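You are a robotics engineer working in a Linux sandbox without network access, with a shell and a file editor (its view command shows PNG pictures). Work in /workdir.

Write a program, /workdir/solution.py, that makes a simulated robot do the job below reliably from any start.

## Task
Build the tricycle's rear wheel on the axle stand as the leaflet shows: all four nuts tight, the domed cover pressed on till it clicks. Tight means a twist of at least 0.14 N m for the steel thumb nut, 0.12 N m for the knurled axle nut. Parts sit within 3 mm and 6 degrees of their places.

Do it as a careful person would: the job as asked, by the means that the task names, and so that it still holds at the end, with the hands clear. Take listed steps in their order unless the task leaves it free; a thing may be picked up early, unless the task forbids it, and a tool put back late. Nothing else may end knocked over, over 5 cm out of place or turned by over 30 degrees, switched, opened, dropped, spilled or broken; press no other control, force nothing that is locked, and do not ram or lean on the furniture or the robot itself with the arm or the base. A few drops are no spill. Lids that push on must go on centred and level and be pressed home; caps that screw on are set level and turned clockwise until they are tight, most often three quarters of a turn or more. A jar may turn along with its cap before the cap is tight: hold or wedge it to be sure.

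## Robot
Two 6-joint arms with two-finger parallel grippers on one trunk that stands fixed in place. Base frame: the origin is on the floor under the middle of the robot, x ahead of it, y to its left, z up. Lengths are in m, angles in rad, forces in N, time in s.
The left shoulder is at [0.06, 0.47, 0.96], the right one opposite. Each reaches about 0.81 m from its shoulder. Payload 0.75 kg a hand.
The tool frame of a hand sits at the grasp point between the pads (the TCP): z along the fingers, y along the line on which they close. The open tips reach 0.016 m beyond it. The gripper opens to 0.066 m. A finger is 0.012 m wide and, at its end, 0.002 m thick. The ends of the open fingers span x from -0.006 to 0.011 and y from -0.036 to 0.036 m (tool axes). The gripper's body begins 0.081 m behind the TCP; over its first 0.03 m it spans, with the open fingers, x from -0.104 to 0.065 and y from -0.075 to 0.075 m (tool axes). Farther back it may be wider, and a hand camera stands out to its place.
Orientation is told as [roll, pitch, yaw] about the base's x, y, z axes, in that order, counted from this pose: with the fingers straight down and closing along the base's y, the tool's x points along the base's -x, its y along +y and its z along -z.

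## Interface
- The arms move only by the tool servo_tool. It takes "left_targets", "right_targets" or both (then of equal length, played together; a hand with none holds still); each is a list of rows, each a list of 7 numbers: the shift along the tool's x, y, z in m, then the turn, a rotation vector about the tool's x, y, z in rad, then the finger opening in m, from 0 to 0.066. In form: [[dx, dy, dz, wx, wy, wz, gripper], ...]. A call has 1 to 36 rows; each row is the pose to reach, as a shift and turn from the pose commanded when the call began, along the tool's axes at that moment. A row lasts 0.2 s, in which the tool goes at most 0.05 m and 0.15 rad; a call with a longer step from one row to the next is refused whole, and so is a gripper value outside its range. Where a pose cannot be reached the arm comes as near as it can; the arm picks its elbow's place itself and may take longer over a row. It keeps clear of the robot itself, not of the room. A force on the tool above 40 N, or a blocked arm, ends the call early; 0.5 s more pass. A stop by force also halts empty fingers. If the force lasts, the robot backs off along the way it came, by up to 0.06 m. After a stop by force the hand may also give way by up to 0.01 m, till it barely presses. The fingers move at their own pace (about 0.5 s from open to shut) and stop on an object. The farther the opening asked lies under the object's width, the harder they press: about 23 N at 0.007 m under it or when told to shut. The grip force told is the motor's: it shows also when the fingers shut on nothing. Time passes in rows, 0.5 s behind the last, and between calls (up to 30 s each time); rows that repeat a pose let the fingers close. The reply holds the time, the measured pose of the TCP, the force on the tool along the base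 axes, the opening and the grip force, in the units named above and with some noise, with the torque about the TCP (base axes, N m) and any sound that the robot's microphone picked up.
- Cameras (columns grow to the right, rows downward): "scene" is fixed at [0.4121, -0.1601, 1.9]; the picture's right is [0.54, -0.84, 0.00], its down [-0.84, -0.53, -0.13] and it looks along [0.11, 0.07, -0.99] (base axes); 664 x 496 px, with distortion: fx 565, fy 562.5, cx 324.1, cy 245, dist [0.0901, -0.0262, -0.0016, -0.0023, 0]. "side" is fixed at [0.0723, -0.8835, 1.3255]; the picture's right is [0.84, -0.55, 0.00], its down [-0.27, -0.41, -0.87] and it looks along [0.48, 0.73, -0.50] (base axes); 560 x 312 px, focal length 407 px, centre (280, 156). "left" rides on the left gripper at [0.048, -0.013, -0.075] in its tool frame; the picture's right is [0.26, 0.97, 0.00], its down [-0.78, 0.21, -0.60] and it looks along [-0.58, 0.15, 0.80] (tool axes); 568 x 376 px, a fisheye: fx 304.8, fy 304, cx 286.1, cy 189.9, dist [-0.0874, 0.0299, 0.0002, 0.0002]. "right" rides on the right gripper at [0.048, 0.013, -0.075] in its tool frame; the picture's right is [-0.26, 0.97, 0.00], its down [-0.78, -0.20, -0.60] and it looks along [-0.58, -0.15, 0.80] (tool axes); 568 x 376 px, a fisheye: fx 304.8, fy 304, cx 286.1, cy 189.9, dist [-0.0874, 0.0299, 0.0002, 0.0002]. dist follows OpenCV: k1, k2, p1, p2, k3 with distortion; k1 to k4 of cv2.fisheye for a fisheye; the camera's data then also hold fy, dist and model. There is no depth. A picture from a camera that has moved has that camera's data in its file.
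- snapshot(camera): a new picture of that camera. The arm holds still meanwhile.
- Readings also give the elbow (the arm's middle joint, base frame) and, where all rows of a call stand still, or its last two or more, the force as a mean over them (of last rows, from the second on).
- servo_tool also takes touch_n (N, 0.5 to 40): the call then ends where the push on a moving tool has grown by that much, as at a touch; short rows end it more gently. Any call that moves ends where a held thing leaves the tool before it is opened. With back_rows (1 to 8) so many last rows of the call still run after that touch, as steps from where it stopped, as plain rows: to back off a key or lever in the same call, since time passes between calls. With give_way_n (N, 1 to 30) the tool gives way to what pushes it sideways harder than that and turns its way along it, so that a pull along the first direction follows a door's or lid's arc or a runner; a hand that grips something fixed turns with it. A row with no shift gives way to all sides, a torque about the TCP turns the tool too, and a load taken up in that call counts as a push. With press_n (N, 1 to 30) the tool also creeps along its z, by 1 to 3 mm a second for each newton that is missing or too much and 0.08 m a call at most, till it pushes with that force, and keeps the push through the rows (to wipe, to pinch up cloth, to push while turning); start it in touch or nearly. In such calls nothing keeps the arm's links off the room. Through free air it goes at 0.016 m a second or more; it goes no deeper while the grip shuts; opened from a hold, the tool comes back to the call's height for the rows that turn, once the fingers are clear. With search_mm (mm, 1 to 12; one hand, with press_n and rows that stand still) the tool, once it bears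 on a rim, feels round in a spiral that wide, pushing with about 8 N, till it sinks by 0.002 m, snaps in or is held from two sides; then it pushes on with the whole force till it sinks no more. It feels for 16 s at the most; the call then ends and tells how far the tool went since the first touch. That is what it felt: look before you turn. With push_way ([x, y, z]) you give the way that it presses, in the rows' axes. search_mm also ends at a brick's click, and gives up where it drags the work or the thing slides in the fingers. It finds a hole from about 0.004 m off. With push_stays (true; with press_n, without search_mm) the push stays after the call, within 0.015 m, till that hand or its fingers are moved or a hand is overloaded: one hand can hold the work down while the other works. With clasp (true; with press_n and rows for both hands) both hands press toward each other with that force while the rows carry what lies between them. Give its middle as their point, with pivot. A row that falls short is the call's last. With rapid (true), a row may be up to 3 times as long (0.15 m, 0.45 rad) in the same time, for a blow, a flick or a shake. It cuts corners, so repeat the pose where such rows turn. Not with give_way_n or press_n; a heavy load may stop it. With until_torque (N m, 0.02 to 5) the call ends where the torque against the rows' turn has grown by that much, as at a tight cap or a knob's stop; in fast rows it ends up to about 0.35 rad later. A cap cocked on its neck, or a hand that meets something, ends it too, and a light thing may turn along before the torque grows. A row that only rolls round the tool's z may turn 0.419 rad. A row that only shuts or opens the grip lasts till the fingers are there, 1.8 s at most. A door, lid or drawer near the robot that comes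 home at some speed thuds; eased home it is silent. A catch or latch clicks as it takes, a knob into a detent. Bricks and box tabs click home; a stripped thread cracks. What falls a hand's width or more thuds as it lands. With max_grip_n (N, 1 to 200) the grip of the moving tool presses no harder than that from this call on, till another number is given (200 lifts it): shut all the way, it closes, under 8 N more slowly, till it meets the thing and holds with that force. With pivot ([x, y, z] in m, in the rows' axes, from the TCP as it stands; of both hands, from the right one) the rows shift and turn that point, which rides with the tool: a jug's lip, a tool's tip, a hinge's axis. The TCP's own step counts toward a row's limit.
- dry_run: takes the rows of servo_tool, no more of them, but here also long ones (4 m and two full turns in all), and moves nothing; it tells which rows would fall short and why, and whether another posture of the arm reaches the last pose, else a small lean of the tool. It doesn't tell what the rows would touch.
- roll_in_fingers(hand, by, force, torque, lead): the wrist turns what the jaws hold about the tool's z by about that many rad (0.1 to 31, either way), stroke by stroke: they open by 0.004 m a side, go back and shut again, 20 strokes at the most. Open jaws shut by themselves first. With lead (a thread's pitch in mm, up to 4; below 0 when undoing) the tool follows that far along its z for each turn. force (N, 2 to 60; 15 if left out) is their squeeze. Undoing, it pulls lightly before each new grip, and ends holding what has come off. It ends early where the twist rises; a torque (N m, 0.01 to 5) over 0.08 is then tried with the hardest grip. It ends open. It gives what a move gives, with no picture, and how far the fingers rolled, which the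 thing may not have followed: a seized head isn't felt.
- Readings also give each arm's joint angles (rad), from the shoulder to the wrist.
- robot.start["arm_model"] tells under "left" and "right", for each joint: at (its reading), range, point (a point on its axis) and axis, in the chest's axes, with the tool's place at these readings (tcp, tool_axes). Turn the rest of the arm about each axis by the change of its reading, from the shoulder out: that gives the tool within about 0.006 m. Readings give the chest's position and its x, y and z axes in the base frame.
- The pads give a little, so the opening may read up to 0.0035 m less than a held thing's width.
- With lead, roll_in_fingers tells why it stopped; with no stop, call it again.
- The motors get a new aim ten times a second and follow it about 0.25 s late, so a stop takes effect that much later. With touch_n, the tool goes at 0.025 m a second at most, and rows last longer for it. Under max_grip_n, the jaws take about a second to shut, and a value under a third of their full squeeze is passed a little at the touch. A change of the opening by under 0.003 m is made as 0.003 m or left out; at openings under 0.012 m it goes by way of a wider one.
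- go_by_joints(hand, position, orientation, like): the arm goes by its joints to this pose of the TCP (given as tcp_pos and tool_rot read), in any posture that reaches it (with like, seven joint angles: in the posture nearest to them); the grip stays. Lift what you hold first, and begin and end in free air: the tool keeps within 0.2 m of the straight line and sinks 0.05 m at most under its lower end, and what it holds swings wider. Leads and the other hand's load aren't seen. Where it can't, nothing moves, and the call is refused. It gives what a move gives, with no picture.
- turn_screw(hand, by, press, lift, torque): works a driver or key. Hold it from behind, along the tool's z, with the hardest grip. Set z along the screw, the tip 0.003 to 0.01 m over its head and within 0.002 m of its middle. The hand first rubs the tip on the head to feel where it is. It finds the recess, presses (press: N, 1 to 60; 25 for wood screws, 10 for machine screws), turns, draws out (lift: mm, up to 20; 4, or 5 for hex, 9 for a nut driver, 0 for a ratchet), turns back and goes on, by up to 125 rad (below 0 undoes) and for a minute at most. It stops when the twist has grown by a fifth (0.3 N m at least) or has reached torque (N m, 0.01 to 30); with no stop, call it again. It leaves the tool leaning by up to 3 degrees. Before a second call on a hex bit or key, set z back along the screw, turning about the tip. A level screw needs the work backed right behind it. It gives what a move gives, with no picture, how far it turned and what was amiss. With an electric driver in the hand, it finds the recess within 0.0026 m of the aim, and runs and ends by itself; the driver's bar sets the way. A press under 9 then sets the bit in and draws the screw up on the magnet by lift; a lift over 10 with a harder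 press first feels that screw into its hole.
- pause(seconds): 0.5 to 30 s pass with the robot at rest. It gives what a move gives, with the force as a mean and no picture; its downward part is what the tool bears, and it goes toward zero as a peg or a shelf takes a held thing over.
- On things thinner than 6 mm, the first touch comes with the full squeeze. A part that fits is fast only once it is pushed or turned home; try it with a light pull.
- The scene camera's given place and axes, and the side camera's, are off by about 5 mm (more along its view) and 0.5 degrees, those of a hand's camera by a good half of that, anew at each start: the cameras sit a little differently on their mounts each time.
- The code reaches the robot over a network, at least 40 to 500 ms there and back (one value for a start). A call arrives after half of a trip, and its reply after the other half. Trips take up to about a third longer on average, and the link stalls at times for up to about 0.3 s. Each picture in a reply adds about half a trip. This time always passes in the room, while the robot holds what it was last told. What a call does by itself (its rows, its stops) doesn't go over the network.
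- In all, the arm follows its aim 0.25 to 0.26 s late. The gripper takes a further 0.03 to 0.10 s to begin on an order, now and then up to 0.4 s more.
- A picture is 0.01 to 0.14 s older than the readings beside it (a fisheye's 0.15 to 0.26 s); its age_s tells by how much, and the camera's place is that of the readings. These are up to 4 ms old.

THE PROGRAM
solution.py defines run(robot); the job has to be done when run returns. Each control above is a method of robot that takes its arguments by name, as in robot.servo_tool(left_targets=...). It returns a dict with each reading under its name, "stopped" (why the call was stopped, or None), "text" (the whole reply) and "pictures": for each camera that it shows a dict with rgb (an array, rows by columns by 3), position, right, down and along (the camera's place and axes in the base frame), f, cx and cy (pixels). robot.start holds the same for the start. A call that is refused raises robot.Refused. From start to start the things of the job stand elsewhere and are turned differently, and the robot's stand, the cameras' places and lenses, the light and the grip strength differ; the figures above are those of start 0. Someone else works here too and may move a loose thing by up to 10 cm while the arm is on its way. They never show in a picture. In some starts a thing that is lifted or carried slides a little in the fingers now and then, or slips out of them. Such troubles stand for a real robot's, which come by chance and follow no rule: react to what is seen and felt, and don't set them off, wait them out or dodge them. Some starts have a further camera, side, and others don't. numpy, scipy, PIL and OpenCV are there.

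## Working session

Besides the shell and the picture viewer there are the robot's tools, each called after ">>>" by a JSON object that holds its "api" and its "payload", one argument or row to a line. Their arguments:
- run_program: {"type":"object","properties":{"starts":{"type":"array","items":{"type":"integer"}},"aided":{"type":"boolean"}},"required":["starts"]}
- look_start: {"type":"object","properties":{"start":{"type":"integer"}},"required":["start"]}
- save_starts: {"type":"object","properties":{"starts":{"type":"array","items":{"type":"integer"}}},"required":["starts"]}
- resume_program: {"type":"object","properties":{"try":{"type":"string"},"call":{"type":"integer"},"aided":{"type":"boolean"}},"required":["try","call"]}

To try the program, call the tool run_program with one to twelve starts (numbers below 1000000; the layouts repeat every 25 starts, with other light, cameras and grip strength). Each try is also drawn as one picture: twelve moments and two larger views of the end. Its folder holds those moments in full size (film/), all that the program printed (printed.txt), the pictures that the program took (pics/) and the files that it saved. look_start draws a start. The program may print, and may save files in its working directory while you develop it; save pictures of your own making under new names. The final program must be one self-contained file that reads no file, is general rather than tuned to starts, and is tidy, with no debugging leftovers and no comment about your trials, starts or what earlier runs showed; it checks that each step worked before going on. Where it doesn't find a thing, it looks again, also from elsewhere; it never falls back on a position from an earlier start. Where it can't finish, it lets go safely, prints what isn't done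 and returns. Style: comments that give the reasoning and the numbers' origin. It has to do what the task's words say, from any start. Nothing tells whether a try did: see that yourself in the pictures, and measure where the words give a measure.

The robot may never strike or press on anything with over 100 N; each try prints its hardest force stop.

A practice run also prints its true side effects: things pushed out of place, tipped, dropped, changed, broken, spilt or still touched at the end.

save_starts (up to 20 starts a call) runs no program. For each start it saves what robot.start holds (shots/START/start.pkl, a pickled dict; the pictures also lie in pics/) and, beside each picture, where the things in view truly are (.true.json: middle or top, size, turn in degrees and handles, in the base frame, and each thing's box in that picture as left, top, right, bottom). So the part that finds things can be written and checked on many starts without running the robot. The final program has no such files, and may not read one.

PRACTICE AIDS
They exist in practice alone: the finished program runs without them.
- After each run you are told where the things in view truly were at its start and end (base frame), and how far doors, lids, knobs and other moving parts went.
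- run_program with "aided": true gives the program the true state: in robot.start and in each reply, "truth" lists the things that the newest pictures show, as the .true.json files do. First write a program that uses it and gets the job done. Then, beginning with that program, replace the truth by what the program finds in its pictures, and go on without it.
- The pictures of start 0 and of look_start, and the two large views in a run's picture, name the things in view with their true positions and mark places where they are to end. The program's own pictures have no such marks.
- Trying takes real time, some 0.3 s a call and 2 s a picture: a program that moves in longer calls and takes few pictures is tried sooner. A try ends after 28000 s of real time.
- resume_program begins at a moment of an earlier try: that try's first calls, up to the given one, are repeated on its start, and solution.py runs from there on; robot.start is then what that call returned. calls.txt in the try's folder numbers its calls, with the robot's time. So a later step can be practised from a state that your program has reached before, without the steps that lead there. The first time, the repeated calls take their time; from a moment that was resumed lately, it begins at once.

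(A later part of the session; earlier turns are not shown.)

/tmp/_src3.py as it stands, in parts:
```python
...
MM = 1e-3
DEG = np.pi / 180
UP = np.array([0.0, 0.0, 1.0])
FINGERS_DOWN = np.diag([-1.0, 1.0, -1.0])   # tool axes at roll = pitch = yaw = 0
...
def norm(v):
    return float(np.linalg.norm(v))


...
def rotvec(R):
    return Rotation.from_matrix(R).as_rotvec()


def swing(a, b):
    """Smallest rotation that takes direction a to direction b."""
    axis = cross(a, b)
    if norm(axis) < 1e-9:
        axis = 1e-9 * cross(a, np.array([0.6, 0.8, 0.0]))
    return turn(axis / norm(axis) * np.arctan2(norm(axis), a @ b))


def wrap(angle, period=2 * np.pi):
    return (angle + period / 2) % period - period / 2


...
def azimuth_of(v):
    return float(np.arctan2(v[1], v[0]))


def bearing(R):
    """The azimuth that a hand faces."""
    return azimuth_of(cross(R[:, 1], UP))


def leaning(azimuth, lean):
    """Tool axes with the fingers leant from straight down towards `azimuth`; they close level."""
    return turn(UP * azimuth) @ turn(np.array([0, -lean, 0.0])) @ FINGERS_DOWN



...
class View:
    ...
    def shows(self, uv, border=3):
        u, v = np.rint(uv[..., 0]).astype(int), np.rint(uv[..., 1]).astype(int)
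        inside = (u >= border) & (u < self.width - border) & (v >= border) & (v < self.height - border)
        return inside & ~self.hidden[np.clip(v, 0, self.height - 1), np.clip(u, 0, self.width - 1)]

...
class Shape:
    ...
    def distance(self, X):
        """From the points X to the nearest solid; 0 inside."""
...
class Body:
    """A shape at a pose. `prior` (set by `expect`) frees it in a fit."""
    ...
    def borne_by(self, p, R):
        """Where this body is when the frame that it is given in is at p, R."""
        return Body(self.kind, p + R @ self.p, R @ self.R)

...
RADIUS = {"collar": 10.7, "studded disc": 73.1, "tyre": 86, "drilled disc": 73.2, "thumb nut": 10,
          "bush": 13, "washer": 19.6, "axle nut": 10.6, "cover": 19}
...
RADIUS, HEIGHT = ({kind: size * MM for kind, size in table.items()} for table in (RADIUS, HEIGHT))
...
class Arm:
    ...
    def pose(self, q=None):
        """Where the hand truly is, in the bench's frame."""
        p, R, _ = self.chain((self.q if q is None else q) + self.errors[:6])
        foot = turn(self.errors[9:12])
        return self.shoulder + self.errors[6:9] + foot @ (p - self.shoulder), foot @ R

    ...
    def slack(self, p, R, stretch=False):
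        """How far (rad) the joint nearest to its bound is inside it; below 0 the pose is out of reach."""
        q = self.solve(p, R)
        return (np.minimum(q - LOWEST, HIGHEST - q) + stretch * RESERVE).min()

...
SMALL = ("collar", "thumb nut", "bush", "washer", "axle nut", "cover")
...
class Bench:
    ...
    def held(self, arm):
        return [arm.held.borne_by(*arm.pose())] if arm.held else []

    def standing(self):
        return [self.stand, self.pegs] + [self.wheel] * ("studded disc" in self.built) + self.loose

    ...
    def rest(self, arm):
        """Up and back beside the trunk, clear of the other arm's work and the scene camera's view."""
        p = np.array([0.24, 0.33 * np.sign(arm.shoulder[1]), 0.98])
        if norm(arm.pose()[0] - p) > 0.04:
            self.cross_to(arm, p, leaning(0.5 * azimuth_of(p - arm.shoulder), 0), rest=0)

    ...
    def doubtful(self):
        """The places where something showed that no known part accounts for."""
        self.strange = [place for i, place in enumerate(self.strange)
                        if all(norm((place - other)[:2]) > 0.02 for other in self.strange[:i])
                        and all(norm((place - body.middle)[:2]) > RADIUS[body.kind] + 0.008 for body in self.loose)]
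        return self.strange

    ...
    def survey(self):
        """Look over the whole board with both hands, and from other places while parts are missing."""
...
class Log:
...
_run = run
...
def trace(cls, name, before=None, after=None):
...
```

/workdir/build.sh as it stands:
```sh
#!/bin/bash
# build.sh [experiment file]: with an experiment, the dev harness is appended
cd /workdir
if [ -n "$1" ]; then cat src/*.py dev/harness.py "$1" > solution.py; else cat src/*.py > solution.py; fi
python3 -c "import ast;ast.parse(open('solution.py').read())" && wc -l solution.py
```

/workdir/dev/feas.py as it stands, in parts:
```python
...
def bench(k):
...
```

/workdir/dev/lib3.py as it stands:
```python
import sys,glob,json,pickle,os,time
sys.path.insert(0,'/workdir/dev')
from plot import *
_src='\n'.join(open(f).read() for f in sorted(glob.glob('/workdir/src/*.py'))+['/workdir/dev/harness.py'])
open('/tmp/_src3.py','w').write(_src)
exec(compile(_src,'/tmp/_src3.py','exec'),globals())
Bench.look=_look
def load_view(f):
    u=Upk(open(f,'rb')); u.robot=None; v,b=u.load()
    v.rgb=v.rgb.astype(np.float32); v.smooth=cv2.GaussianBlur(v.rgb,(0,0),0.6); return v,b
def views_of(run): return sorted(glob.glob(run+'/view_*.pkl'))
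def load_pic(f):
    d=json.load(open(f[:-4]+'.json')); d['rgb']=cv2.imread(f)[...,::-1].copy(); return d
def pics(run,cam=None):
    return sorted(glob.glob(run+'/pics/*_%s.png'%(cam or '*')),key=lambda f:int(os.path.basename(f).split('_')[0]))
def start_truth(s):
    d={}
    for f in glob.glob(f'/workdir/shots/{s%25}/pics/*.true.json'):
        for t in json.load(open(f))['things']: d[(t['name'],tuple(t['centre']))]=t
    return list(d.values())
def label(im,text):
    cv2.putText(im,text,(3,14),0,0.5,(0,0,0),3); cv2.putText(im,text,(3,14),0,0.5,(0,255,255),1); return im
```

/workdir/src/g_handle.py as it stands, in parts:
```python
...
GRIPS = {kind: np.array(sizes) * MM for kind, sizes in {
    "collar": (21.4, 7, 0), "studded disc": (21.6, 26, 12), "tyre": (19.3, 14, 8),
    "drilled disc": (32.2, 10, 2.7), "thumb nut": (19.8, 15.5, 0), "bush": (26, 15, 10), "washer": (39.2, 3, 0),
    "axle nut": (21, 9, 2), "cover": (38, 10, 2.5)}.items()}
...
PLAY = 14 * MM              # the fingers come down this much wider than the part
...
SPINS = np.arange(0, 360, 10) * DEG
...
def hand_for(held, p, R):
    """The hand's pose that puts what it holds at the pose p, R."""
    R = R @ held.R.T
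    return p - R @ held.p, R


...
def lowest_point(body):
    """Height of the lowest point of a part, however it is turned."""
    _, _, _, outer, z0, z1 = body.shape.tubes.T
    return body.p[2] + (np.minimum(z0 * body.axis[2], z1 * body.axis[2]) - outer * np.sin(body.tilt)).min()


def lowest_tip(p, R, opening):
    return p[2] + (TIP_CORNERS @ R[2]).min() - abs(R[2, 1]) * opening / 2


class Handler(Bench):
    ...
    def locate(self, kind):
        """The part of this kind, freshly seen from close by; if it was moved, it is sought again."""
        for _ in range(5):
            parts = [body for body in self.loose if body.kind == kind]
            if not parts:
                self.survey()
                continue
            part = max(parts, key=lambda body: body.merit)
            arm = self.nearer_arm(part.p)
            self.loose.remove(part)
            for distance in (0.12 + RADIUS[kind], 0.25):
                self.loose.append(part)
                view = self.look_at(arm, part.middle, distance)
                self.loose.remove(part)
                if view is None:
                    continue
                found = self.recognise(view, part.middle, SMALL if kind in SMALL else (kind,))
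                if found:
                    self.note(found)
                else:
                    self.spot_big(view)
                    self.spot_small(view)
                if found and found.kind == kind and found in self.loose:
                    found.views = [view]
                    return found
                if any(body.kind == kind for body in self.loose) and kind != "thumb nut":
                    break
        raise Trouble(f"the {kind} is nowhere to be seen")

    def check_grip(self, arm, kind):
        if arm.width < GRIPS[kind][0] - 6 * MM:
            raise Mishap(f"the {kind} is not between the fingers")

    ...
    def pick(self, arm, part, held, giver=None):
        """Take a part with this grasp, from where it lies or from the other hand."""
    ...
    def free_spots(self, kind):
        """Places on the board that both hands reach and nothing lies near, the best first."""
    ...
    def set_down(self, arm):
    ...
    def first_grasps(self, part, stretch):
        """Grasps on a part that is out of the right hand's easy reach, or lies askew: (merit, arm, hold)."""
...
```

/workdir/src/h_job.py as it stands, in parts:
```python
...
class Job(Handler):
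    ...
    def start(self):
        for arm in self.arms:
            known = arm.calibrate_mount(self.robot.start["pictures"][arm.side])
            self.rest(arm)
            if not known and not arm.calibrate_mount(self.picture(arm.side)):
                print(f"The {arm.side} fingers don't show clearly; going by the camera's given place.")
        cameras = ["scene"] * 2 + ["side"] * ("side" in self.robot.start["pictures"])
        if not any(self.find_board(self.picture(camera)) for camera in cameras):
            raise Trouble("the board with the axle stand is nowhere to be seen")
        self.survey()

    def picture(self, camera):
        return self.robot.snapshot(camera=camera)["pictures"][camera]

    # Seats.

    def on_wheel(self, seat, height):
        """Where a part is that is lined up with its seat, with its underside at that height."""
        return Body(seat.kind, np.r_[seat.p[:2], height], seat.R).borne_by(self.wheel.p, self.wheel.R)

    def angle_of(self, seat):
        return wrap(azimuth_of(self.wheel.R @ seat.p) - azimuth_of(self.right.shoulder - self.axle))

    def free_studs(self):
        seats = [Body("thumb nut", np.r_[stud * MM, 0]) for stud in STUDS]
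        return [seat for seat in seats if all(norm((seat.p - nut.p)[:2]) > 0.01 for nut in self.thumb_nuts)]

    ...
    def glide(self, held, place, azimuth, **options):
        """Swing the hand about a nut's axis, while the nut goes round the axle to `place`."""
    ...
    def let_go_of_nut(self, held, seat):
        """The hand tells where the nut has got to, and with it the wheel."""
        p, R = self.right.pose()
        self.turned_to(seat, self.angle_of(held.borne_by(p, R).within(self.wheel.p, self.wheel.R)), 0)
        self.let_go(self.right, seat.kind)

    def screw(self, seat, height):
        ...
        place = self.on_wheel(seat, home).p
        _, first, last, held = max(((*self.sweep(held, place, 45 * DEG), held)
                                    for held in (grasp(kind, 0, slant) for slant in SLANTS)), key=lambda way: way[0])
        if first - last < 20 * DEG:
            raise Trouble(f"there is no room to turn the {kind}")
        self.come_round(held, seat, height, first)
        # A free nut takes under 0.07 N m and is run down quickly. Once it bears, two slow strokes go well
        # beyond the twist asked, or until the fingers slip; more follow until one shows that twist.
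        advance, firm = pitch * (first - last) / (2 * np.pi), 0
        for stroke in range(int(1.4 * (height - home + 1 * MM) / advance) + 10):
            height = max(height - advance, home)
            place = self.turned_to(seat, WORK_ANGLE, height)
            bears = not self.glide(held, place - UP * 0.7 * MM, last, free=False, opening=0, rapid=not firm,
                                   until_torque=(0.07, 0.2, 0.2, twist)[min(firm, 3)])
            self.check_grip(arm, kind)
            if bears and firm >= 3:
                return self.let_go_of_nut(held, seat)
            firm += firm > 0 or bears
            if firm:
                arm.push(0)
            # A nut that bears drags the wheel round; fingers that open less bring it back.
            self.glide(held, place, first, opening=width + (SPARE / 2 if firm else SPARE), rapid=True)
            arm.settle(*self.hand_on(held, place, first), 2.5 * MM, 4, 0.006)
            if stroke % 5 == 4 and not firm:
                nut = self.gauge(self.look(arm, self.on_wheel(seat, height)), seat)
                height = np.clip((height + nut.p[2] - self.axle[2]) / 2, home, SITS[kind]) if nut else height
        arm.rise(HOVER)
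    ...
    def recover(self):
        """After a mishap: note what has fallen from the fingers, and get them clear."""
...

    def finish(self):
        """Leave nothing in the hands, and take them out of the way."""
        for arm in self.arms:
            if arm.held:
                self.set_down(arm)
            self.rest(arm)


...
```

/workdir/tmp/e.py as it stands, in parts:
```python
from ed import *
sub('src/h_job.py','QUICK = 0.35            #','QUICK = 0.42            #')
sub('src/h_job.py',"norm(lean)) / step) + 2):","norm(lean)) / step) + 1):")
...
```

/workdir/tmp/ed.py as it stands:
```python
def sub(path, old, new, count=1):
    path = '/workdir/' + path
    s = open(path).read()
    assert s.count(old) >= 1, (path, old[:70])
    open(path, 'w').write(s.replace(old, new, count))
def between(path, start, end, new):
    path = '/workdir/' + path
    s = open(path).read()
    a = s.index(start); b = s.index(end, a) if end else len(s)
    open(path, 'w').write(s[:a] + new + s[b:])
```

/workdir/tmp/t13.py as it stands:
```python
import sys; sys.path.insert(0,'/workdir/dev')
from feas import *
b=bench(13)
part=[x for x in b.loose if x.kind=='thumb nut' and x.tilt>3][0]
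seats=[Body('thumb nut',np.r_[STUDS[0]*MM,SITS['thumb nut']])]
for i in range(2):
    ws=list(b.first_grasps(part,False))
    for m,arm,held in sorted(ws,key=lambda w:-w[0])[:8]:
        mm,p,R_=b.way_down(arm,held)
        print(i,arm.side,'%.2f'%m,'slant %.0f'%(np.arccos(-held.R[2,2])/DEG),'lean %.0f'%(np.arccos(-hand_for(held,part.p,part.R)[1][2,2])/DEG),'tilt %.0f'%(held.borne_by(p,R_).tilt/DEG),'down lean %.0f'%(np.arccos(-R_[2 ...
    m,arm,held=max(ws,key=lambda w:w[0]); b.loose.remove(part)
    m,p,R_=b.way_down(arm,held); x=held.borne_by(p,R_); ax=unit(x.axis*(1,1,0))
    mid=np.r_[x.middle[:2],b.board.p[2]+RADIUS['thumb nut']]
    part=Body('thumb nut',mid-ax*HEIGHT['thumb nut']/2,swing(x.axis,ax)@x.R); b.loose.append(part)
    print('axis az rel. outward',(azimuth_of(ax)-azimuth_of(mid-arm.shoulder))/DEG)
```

```bash
cd /workdir/tmp; python3 - <<'E'
from ed import *
between('src/g_handle.py','    def free_spots(self, kind):','    def set_down(self, arm):','''    def free_spots(self, arm, kind):
        """Places on the board, and their merit: nothing lies near, and this hand and the right one reach them."""
        x, y = np.mgrid[-0.12:0.121:0.02, -0.36:0.361:0.02].reshape(2, -1)
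        X = self.board.p + np.c_[x, y, 0 * x] @ self.board.R.T
        room = np.min([body.shape.distance((X + UP * 0.008 - body.p) @ body.R) for body in self.standing()]
                      + [np.linalg.norm(X - place, axis=1) - 0.015 for place in self.doubtful()], 0) - RADIUS[kind]
        own, far = (np.linalg.norm((X - hand.shoulder)[:, :2], axis=1) for hand in (arm, self.right))
        # Up to 0.5 m from its shoulder a hand can lean any way; at 0.62 m it still has some choice.
        reach = np.abs(far - (0.5 if arm is self.right else 0.62)) / 0.2 + np.maximum(own - 0.62, 0) / 0.1
        behind = np.clip(1 - np.linalg.norm(X - self.axle - (0.1, 0, 0), axis=1) / 0.15, 0, 1)
        return X, np.minimum(room / 0.045, 1) - reach - 3 * behind - 9 * (room < 0.012) - 9 * (far > 0.7)

    def way_down(self, arm, held):
        """The best way to put a held part on a free spot: merit, and the hand's pose.

        Within 30 degrees of upright, a part rights itself. One that the hand can't turn so far is laid
        on its side, in such a way that leaning fingers can take it from its top.
        """
        spots, merit = self.free_spots(arm, held.kind)
        upright, best = -rotvec(swing(FINGERS_DOWN @ held.axis, UP))[1], (-np.inf, None, None)
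        leans = np.clip(wrap(upright + np.array([0, 8, -8, 90, -90]) * DEG), -31 * DEG, 50 * DEG)
        for lean, i, azimuth in itertools.product(dict.fromkeys(leans), np.argsort(-merit)[:10], SPINS[::2]):
            R = leaning(azimuth, lean)
            body = Body(held.kind, R @ held.p, R @ held.R)
            worth = merit[i] - (2 * body.tilt if body.tilt < 30 * DEG else 1.5 + abs(body.tilt - 90 * DEG))
            if worth + 1 > best[0]:
                if body.tilt >= 30 * DEG:
                    worth -= 2 * (self.right.slack(spots[i] + UP * 0.02, leaning(azimuth_of(-body.axis), 45 * DEG)) < 0.1)
                p = spots[i] - body.middle * (1, 1, 0) - UP * min(lowest_point(body), lowest_tip(np.zeros(3), R, 0))
                ease = self.ease(arm, p, R, GRIPS[held.kind][0] + PLAY)
                if ease > 0 and worth + ease > best[0]:
                    best = (worth + ease, p, R)
        return best

''')
E
cd ..; python3 tmp/t13.py; time python3 dev/feas.py 13
```

```text
0 right 0.13 slant 160 lean 20 tilt 110 down lean 50 az -73 d 0.48
0 right 0.04 slant 170 lean 10 tilt 120 down lean 50 az -73 d 0.48
0 right -0.12 slant 160 lean 20 tilt 129 down lean 31 az 87 d 0.49
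0 right -0.21 slant 170 lean 10 tilt 139 down lean 31 az 87 d 0.49
0 right -0.23 slant 180 lean 0 tilt 130 down lean 50 az -73 d 0.48
axis az rel. outward -72.36439186509122
1 right 1.82 slant 60 lean 30 tilt 10 down lean 50 az -62 d 0.51
1 right 1.68 slant 70 lean 20 tilt 20 down lean 50 az -61 d 0.52
1 right 1.52 slant 40 lean 50 tilt 9 down lean 31 az 98 d 0.52
1 right 1.41 slant 50 lean 40 tilt 19 down lean 31 az 98 d 0.52
1 right 1.27 slant 60 lean 30 tilt 29 down lean 31 az 98 d 0.52
1 right 1.11 slant 80 lean 10 tilt 90 down lean 10 az 98 d 0.52
1 right 1.11 slant 90 lean 0 tilt 90 down lean 0 az 39 d 0.52
1 right 1.05 slant 100 lean 10 tilt 90 down lean 10 az 79 d 0.52
axis az rel. outward -61.06612725217704
13 d0.62 n11  |co L20R25 |st R20 |ty L30over |dr R20 |th R10 sw90 |th R10 sw90 |th R160t110R50 sw90 |bu R30 |wa R35 |ax R15 sw90 |co R20
real	0m9.098s
user	0m9.214s
sys	0m0.060s
```

```bash
cd /workdir; cat > tmp/t15.py <<'E'
import sys; sys.path.insert(0,'/workdir/dev')
from feas import *
for k in range(25):
    b=bench(k)
    print(k,[(x.kind,np.round((x.middle-b.axle)[:2]*1e3)) for x in b.loose if norm(x.middle-b.axle-(0.06,0,0))<0.18])
E
python3 tmp/t15.py | grep "(" ; sed -n 1,165p src/e_find.py
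```

```text
4 [('cover', array([137., -23.]))]
16 [('cover', array([ -32., -114.]))]
18 [('thumb nut', array([118.,  -7.]))]


# ------------------------------------------------------ finding things in pictures

BIG = ("studded disc", "tyre", "drilled disc")
SMALL = ("collar", "thumb nut", "bush", "washer", "axle nut", "cover")
COUNT = {"thumb nut": 3}    # one of each other part
EITHER_WAY_UP = ("collar", "washer", "axle nut", "tyre")


def top_view(view, image, origin, half, pitch):
    """`image` laid on the level plane through the body `origin`: values, places, where it is seen."""
    x, y = np.meshgrid(*(np.arange(-h, h, pitch) for h in half), indexing="ij")
    places = origin.p + np.dstack([x, y, 0 * x]) @ origin.R.T
    uv = view.project(places)
    seen = view.shows(uv, 1) & ((places - view.p) @ view.R[:, 2] > 0.02)
    return view.sample(uv, image), places, seen


def peaks(score, apart, least, most):
    """Indices of the highest local maxima."""
    rows, columns = np.nonzero((score >= cv2.dilate(score, np.ones((apart, apart)))) & (score > least))
    order = np.argsort(-score[rows, columns])[:most]
    return rows[order], columns[order]


def has_colour(kind, rgb):
    """From 0 to 1, how much each pixel has that thing's colour. Ratios stand any light."""
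    r, g, b = np.moveaxis(rgb + 1, -1, 0)
    if kind == "board":
        value = np.minimum(((r - b) / (r + b) - 0.1) / 0.08, (1.5 - r / g) / 0.1) * (r > 0.7 * np.median(r))
    elif kind == "tyre":
        value = (0.85 * np.median(r) - np.maximum(r, g)) / (0.2 * np.median(r))
    else:
        value = (r / g - 1.4) / 0.2
    return np.clip(value, 0, 1).astype(np.float32)


def colour_places(view, kind, origin, half, yaw=0.0):
    """The likeliest places of a large thing: its colour within its outline and not around it."""
    pitch = 5 * MM
    colour, places, seen = top_view(view, has_colour(kind, view.smooth), origin, half, pitch)
    x, y = np.mgrid[-90:91, -90:91] * pitch
    if kind == "board":
        x, y = np.abs(x * np.cos(yaw) + y * np.sin(yaw)), np.abs(y * np.cos(yaw) - x * np.sin(yaw))
        inside, outside = (x < 0.16) & (y < 0.39), (x < 0.2) & (y < 0.43)
    else:
        radius, r = RADIUS[kind], np.hypot(x, y)[66:-66, 66:-66]
        inside, outside = (r < radius) & (r > (0.066 if kind == "tyre" else 0)), r < radius + 0.03
    kernel = inside / inside.sum() - (outside & ~inside) / (outside & ~inside).sum()
    score = cv2.filter2D((colour - 0.5) * seen, -1, kernel.astype(np.float32), borderType=cv2.BORDER_CONSTANT)
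    best = peaks(score, 11, 0.12, 4)
    return list(zip(score[best], places[best]))


def align_by_wood(view, board, things):
    """Bring a view that is off by degrees to where it shows wood just where the bare board is."""
    pitch, half = 4 * MM, np.array([0.2, 0.44])
    x, y = np.meshgrid(*(np.arange(-h, h, pitch) for h in half))
    bare = ((np.abs(x) < 0.16) & (np.abs(y) < 0.39)).ravel()
    X = board.p + np.c_[x.ravel(), y.ravel(), 0 * x.ravel()] @ board.R.T
    for body in things:
        bare &= ~body.shape.blocks((X - body.p) @ body.R, (view.p - body.p) @ body.R)
    plan = cv2.GaussianBlur(bare.reshape(x.shape).astype(np.float32), (0, 0), 1)
    uv = np.mgrid[4:view.width:9, 4:view.height:9].reshape(2, -1).T.astype(float)
    uv = uv[view.shows(uv)]
    wood, rays = has_colour("board", view.sample(uv)) - 0.5, view.rays(uv)
    mean, cov, random = np.zeros(6), 2 * view.cov, np.random.default_rng(0)
    for _ in range(12):     # draw poses, keep the best tenth, and draw again about those
        moves = random.multivariate_normal(mean, cov, 300)
        sight = rays @ Rotation.from_rotvec(-moves[:, 3:]).as_matrix() @ board.R
        eye = ((view.p + moves[:, :3] - board.p) @ board.R)[:, None]
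        hits = eye[..., :2] + sight[..., :2] * eye[..., 2:] / np.maximum(-sight[..., 2:], 1e-3)
        score = view.sample((hits + half) / pitch, plan) @ wood - 0.1 * (moves @ view.prior[2] * moves).sum(1)
        best = moves[np.argsort(-score)[:30]]
        mean, cov = best.mean(0), 1.3 * np.cov(best.T) + 0.1 * cov
    view.p, view.R = view.p + mean[:3], turn(mean[3:]) @ view.R


def blobs(view, origin, half):
    """Places that differ in colour from what lies around them, over about a small part's width."""
    rgb, places, seen = top_view(view, view.smooth, origin, half, 2 * MM)
    sight = view.p - places
    distance = np.linalg.norm(sight, axis=2)
    seen &= (distance < 0.48) & (sight[..., 2] > 0.35 * distance)
    if not seen.any():
        return []
    rgb = np.clip(rgb, 0, 255).astype(np.uint8)
    nearest = distance_transform_edt(~seen, return_distances=False, return_indices=True)
    rgb = rgb[tuple(nearest)]       # what isn't seen counts as its nearest neighbour that is
    ground = cv2.medianBlur(rgb, 41).astype(np.float32)     # a median keeps the board's edge
    odd = np.minimum(np.linalg.norm(rgb - ground, axis=2) / (ground.mean(2) + 30) / 0.45, 1) * seen
    score = np.zeros(seen.shape, np.float32)
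    for width in (4, 7):    # a blob falls off in all directions, a stripe or an edge only in one
        smooth = cv2.GaussianBlur(odd.astype(np.float32), (0, 0), width)
        xx, yy, xy = (cv2.Sobel(smooth, cv2.CV_32F, *order, scale=width ** 2 / 4) for order in ((2, 0), (0, 2), (1, 1)))
        score = np.maximum(score, (-(xx + yy) / 2 - np.hypot((xx - yy) / 2, xy)) * seen)
    best = peaks(score, 11, 0.11, 20)
    return list(zip(score[best], places[best]))


def shifted_to_edges(view, field, body, radius, pitch, others=()):
    """Slide a guess over the level plane to where the picture's edges agree best; gives its merit."""
    pixel = norm(body.p - view.p) / view.focal[0]
    local, uv, normal, _ = visible_edges(view, body, others, max(3, RADIUS.get(body.kind, 0.1) / pixel / 8))
    if len(uv) < 12:
        return -np.inf
    steps = np.arange(-radius, radius + 1e-9, pitch)
    shifts = np.array([(x, y, 0) for x in steps for y in steps])
    if body.kind in SMALL:      # a small part moves in the picture without changing its form
        uv = uv + (view.project(body.middle + shifts) - view.project(body.middle))[:, None]
    else:
        uv = view.project(body.p + local @ body.R.T + shifts[:, None])
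    score = edge_agreement(view, field, uv, normal)
    body.p = body.p + shifts[score.argmax()]
    return score.max() * np.sqrt(len(normal))


def spun_to_edges(view, disc, others, spins):
    """Turn a disc by that one of `spins` which lays its three studs or holes on the picture's edges."""
    start, scores = disc.R, []
    for spin in spins:
        disc.R = start @ turn(UP * spin)
        local, uv, normal, _ = visible_edges(view, disc, others, 2)
        near = np.abs(np.hypot(local[:, 0], local[:, 1]) - STUD_CIRCLE) < 11 * MM
        agreement = edge_agreement(view, view.edges(), uv[near], normal[near]) if near.any() else 0
        scores.append((agreement - 0.05) * near.sum() * (1 - 0.1 * abs(spin) / spins[-1]))
    if max(scores) > 4:
        start = start @ turn(UP * spins[np.argmax(scores)])
    disc.R = start


def evidence(body):
    """After a fit: outline that lies on edges speaks for a guess, the rest against it."""
    return (body.match - 0.4) * body.seen


def colour_fits(view, body):
    """Tells apart what has nearly the same outline: the black collar from the brass nut, and so on."""
    angle = np.arange(24) * np.pi / 12
    ring = np.c_[np.cos(angle), np.sin(angle), 0 * angle]

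    def colours(X):
        uv = view.project(X)
        return view.sample(uv[view.shows(uv)]) + 1

    # The upper face shows a part's own colour; the sides of bright metal mirror the wood.
    face = body.middle + body.axis * np.sign(body.axis[2]) * HEIGHT[body.kind] / 2 * (abs(body.axis[2]) > 0.5)
    r = RADIUS[body.kind] * (0.88 if body.kind == "tyre" else 0.7)
    own, around = colours(face + r * ring @ body.R.T), colours(body.middle + 2.4 * r * ring)
    if len(own) < 4 or len(around) < 4:
        return False
    red, green, blue = np.median(own, 0)
    light, yellow = green / np.median(around), (green - blue) / (green + blue)
    if body.kind.endswith("disc"):
        return red > 1.4 * green
    if body.kind in ("collar", "tyre"):
        return light < 0.9 and yellow < 0.22
    if body.kind == "axle nut":
        return red < 1.9 * green and (yellow > 0.09 or green > 235)     # glare bleaches the brass
    if body.kind in ("washer", "cover"):
        middle = colours(face + np.vstack([ring * r * MM for r in (2, 5, 8)]) @ body.R.T)
        if len(middle) and (middle.std(0).max() > 0.1 * middle.mean()) != (body.kind == "washer"):
            return False    # the one has a hole, the other is plain
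    return yellow < 0.27 and (light > 0.62 or body.kind in ("thumb nut", "washer"))
```

```bash
cd /workdir/tmp; python3 - <<'E'
from ed import *
sub('src/g_handle.py','''        behind = np.clip(1 - np.linalg.norm(X - self.axle - (0.1, 0, 0), axis=1) / 0.15, 0, 1)
        return X, np.minimum(room / 0.045, 1) - reach - 3 * behind - 9 * (room < 0.012) - 9 * (far > 0.7)''','''        return X, np.minimum(room / 0.045, 1) - reach - 3 * self.screened(X) - 9 * (room < 0.012) - 9 * (far > 0.7)''')
sub('src/g_handle.py','''    def free_spots(self, arm, kind):''','''    def screened(self, X):
        """Whether the finished wheel would stand between the hands and these places."""
        return np.linalg.norm(X - self.axle - (0.06, 0, 0), axis=-1) < 0.135

    def free_spots(self, arm, kind):''')
sub('src/g_handle.py',"part = max(parts, key=lambda body: body.merit)","part = max(parts, key=lambda body: (self.screened(body.middle), body.merit))")
sub('src/h_job.py','''        self.survey()

    def picture(self, camera):''','''        self.survey()
        self.make_room()

    def make_room(self):
        """Small parts that lie close behind the stand are moved while a hand can still get at them."""
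        for kind in [body.kind for body in self.loose if body.kind in SMALL and self.screened(body.middle)]:
            try:
                part = self.locate(kind)
                _, arm, held = max(self.first_grasps(part, False), key=lambda way: way[0], default=(0, None, None))
                if arm:
                    self.pick(arm, part, held)
            except Mishap as mishap:
                print(f"Left for later: {mishap}.")
                self.recover()
            self.empty_hands()

    def picture(self, camera):''')
sub('src/h_job.py','''        for arm in self.arms:
            if arm.held:
                self.set_down(arm)
            self.rest(arm)
''','''        self.empty_hands()
        for arm in self.arms:
            self.rest(arm)
''')
sub('src/h_job.py','''    def finish(self):''','''    def empty_hands(self):
        for arm, _ in itertools.product(self.arms, range(3)):
            try:
                if arm.held:
                    self.set_down(arm)
            except Mishap:
                self.recover()

    def finish(self):''')
sub('src/h_job.py','''        advance, firm = pitch * (first - last) / (2 * np.pi), 0
        for stroke in range(int(1.4 * (height - home + 1 * MM) / advance) + 10):''','''        advance, firm = pitch * (first - last) / (2 * np.pi), 0
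        for stroke in range(int(1.4 * (height - home + 1 * MM) / advance) + 18):''')
sub('src/h_job.py','''            bears = not self.glide(held, place - UP * 0.7 * MM, last, free=False, opening=0, rapid=not firm,
                                   until_torque=(0.07, 0.2, 0.2, twist)[min(firm, 3)])
            self.check_grip(arm, kind)
            if bears and firm >= 3:
                return self.let_go_of_nut(held, seat)
            firm += firm > 0 or bears
''','''            limit = (0.07, 0.2, 0.2, twist, twist, twist, twist)[firm % 7]
            bears = not self.glide(held, place - UP * 0.7 * MM, last, free=False, opening=0, rapid=not firm,
                                   until_torque=limit)
            self.check_grip(arm, kind)
            if bears and firm == 14:
                print(f"The {kind} is as tight as the fingers get it, but they slip before that twist shows.")
            if bears and (limit == twist or firm == 14):
                return self.let_go_of_nut(held, seat)
            firm += firm % 7 > 0 or bears
''')
E
cd ..; cat > tmp/t16.py <<'E'
import sys; sys.path.insert(0,'/workdir/dev')
from feas import *
for k in (4,18):
    b=bench(k)
    for part in [x for x in b.loose if x.kind in SMALL and b.screened(x.middle)]:
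        m,arm,held=max(b.first_grasps(part,False),key=lambda w:w[0])
        p,R_=hand_for(held,part.p,part.R)
        mm,p2,R2=b.way_down(arm,held)
        print(k,part.kind,arm.side,m,'ease %.2f'%b.ease(arm,p,R_,GRIPS[part.kind][0]+PLAY,part),'slant %.0f'%(np.arccos(-held.R[2,2])/DEG),bearing(R_)/DEG,'to',(p2-b.axle)/MM,held.borne_by(p2,R2).tilt/DEG)
E
python3 tmp/t16.py; (python3 dev/feas.py 0 1 2 3 5 6 7 8 9 10 11 12 > tmp/f1.txt &  python3 dev/feas.py 14 15 16 17 19 20 21 22 23 24 > tmp/f2.txt; wait); cat tmp/f1.txt tmp/f2.txt
```

```text
4 cover right 2.47277095575993 ease 0.93 slant 40 4.807234350250766 to [  57.8 -363.8   21.3] 8.537736462515939e-07
18 thumb nut right 2.3069062243152487 ease 0.59 slant 30 19.999999999999975 to [-142.5  100.    26.8] 0.0
 0 d0.69 n11  |co L30R40 |st R35 |ty L30over |dr R40 |th R30 sw90 |th R30 sw90 |th R30 sw90 |bu L30R35 |wa L30R35 |ax R35 sw90 |co R35
 1 d0.65 n11  |co L20R40 |st R30 |ty L30over |dr R25 |th R25 sw90 |th R20 sw90 |th R15 sw90 |bu L20R30 |wa R45 |ax R50 sw90 |co R25
 2 d0.69 n11  |co L20R35 |st R35 |ty L30over |dr R40 |th R30 sw90 |th R30 sw90 |th R30 sw90 |bu L20R35 |wa L20R40 |ax R30 sw90 |co R35
 3 d0.69 n11  |co L20R40 |st R40 |ty L30over |dr R40 |th R30 sw90 |th R30 sw90 |th R30 sw90 |bu L20R35 |wa L20R35 |ax R35 sw90 |co R35
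 5 d0.69 n11  |co L10R40 |st R35 |ty L30over |dr R40 |th R30 sw90 |th R30 sw90 |th R30 sw90 |bu L10R40 |wa L40R40 |ax R35 sw90 |co R35
 6 d0.69 n11  |co L20R40 |st R40 |ty L30over |dr R40 |th R30 sw90 |th R30 sw90 |th R30 sw90 |bu L20R35 |wa L20R35 |ax R40 sw90 |co R35
 7 d0.68 n11  |co L20R35 |st R35 |ty L20over |dr R35 |th R25 sw90 |th R25 sw90 |th R25 sw90 |bu L20R35 |wa L20R35 |ax L30R35 sw90 |co R30
 8 d0.68 n11  |co L10R35 |st R35 |ty L30over |dr R35 |th R25 sw90 |th R30 sw90 |th R25 sw90 |bu L20R35 |wa L20R30 |ax R30 sw90 |co R35
 9 d0.69 n11  |co L30R40 |st R40 |ty L30over |dr R40 |th R30 sw90 |th R30 sw90 |th R30 sw90 |bu L30R35 |wa L30R35 |ax R35 sw90 |co R35
10 d0.62 n11  |co L20R25 |st R20 |ty L30over |dr R15 |th R10 sw90 |th R10 sw90 |th R10 sw90 |bu L50R20 |wa R35 |ax R35 sw90 |co R15
11 d0.64 n11  |co L30R30 |st R30 |ty L40over |dr R25 |th R15 sw90 |th R15 sw90 |th R15 sw90 |bu L30R25 |wa R35 |ax R20 sw90 |co R25
12 d0.55 n11  |co R40 |st R5 |ty R20 |dr R0 |th R0 sw90 |th R0 sw90 |th R0 sw90 |bu L10R35 |wa R25 |ax R0 sw90 |co R0
14 d0.69 n11  |co L20R40 |st R35 |ty L30over |dr R35 |th R30 sw90 |th R30 sw90 |th R30 sw90 |bu L20R35 |wa L20R35 |ax R30 sw90 |co R35
15 d0.69 n11  |co L30R40 |st R35 |ty L30over |dr R40 |th R30 sw90 |th R30 sw90 |th R30 sw90 |bu L30R35 |wa L30R35 |ax R40 sw90 |co R35
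16 d0.68 n11  |co L10R35 |st R35 |ty L30over |dr R35 |th R25 sw90 |th R25 sw90 |th R25 sw90 |bu L20R35 |wa L20R30 |ax R30 sw90 |co R35
17 d0.68 n11  |co L20R40 |st R35 |ty L30over |dr R35 |th R30 sw90 |th R30 sw90 |th R25 sw90 |bu L20R35 |wa L20R35 |ax R35 sw90 |co R30
19 d0.68 n11  |co L10R35 |st R35 |ty L30over |dr R35 |th R25 sw90 |th R25 sw90 |th R25 sw90 |bu L20R35 |wa L10R30 |ax L20R30 sw90 |co R30
20 d0.69 n11  |co L30R40 |st R35 |ty L30over |dr R40 |th R30 sw90 |th R30 sw90 |th R30 sw90 |bu L20R35 |wa L30R40 |ax R35 sw90 |co R35
21 d0.68 n11  |co L10R35 |st R35 |ty L30over |dr R35 |th R25 sw90 |th R25 sw90 |th R25 sw90 |bu L10R35 |wa L10R35 |ax R30 sw90 |co R30
22 d0.71 n11  |co L30R45 |st R40 |ty L40over |dr R50 |th R35 sw90 |th R35 sw90 |th R35 sw90 |bu L30R40 |wa L30R40 |ax R40 sw70 |co R45
23 d0.69 n11  |co L20R35 |st R35 |ty L30over |dr R40 |th R30 sw90 |th R30 sw90 |th R30 sw90 |bu L20R35 |wa L20R35 |ax R35 sw90 |co R35
24 d0.65 n11  |co L20R30 |st R30 |ty L30over |dr R25 |th R20 sw90 |th R20 sw90 |th R15 sw90 |bu L20R30 |wa R45 |ax R30 sw90 |co R25
```

```bash
cd /workdir; grep "== state\|end:" runs/031_start0/out.txt runs/035_start0/out.txt; free -m; nproc; cat dev/again.py; du -sh runs; df -h /workdir | tail -1; ls runs
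```

```text
runs/031_start0/out.txt:== state 00 at call 19, t=50, cpu=22
runs/031_start0/out.txt:== state 01 at call 77, t=158, cpu=27
runs/031_start0/out.txt:== state 02 at call 119, t=223, cpu=31
runs/031_start0/out.txt:== state 03 at call 176, t=310, cpu=36
runs/031_start0/out.txt:== state 04 at call 214, t=377, cpu=38
runs/031_start0/out.txt:== state mishap353 at call 353, t=737, cpu=43
runs/031_start0/out.txt:== state mishap377 at call 377, t=786, cpu=44
runs/031_start0/out.txt:== state mishap391 at call 391, t=808, cpu=45
runs/031_start0/out.txt:== state mishap406 at call 406, t=830, cpu=46
runs/031_start0/out.txt:== state mishap421 at call 421, t=853, cpu=47
runs/031_start0/out.txt:== state mishap436 at call 436, t=875, cpu=47
runs/031_start0/out.txt:== state mishap450 at call 450, t=897, cpu=48
runs/031_start0/out.txt:== state mishap464 at call 464, t=918, cpu=49
runs/031_start0/out.txt:== state mishap479 at call 479, t=941, cpu=50
runs/031_start0/out.txt:== state mishap493 at call 493, t=962, cpu=51
runs/031_start0/out.txt:== state mishap508 at call 508, t=984, cpu=52
runs/031_start0/out.txt:!end: calls 524 t=1009 cpu=53
runs/035_start0/out.txt:== state 05 at call 414, t=884, cpu=8
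runs/035_start0/out.txt:== state 06 at call 608, t=1329, cpu=15
runs/035_start0/out.txt:== state 07 at call 789, t=1775, cpu=23
runs/035_start0/out.txt:== state 08 at call 842, t=1867, cpu=28
runs/035_start0/out.txt:== state 09 at call 892, t=1953, cpu=33
runs/035_start0/out.txt:== state 10 at call 1078, t=2380, cpu=40
runs/035_start0/out.txt:== state 11 at call 1106, t=2424, cpu=43
runs/035_start0/out.txt:!end: calls 1108 t=2429 cpu=43
               total        used        free      shared  buff/cache   available
Mem:            3984         336        3563          13         308        3648
Swap:              0           0           0
2
"""re-run a try's own solution.py on its recorded replies"""
import sys,glob,json,pickle,os,time,cv2,numpy as np
class End(BaseException): pass
class Again:
    class Refused(Exception): pass
    def __init__(s,run,upto=10**9):
        s.log=pickle.load(open(run+'/log.pkl','rb')); s.start=pickle.load(open(run+'/start.pkl','rb')); s.i=s.k=0; s.upto=upto
        fs=sorted(glob.glob(run+'/pics/*.png'),key=lambda f:int(os.path.basename(f).split('_')[0]))
        s.files=[f for f in fs if not os.path.basename(f).startswith('000')]
    def __getattr__(s,n):
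        if n.startswith('__'): raise AttributeError(n)
        def f(**kw):
            if s.i>=min(len(s.log),s.upto): raise End()
            e=s.log[s.i]; s.i+=1
            assert e['call']==n,(s.i,n,e['call'])
            rep=dict(e['rep'])
            if n=='snapshot':
                fn=s.files[s.k]; s.k+=1
                d=json.load(open(fn[:-4]+'.json')); d['rgb']=cv2.imread(fn)[...,::-1].copy(); rep['pictures']={kw['camera']:d}
            return rep
        return f
def again(n,patch=None,upto=10**9):
    run=os.path.abspath(glob.glob('/workdir/runs/%03d_*'%n)[0]); r=Again(run,upto)
    g={'__name__':'sol'}; exec(compile(open(run+'/solution.py').read(),run+'/solution.py','exec'),g)
    g['save']=lambda *a:0; g['Bench'].look=g['_look']
    if patch: patch(g)
    out=sys.stdout; os.makedirs('/tmp/again',exist_ok=True); os.chdir('/tmp/again')
    try: g['run'](r)
    except End: pass
    sys.stdout=out; os.chdir('/workdir')
    return g
1.3G	runs
/dev/vda        252G  2.8G   79G   4% /
003_start4
004_start0
005_start1
005_start12
005_start2
005_start24
006_start1
006_start10
006_start13
007_start0
007_start1
007_start10
007_start13
007_start2
007_start22
007_start4
007_start7
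009_start0
010_start0
011_start0
012_start0
013_start0
014_start0
015_start0
016_start0
017_start0
018_start0
019_start0
020_start0
021_start0
022_start0
023_start0
024_start0
025_start0
026_start0
027_start0
028_start0
029_start0
030_start0
031_start0
032_start0
033_start0
034_start0
034_start1
035_start0
036_start0
```

```bash
cd /workdir; cat > exp/full.py <<'E'

class Enough(Exception): pass
T0 = time.time()
_take = Log.take
def take(s, rep):
    _take(s, rep)
    if time.time() - T0 > 105 * 60: raise Enough('real time is up')
Log.take = take
def t_rec(b):
    b.mishaps = getattr(b, 'mishaps', 0) + 1
    if b.mishaps > 7: raise Enough('too many mishaps')
trace(Job, 'recover', t_rec)
trace(Job, 'enter', after=lambda *a: print('   real %.0f min' % ((time.time() - T0) / 60)))

def go(robot):
    _run(robot)
E
./build.sh exp/full.py; cp -r src old/src_$(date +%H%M)
```

```text
2197 solution.py
```

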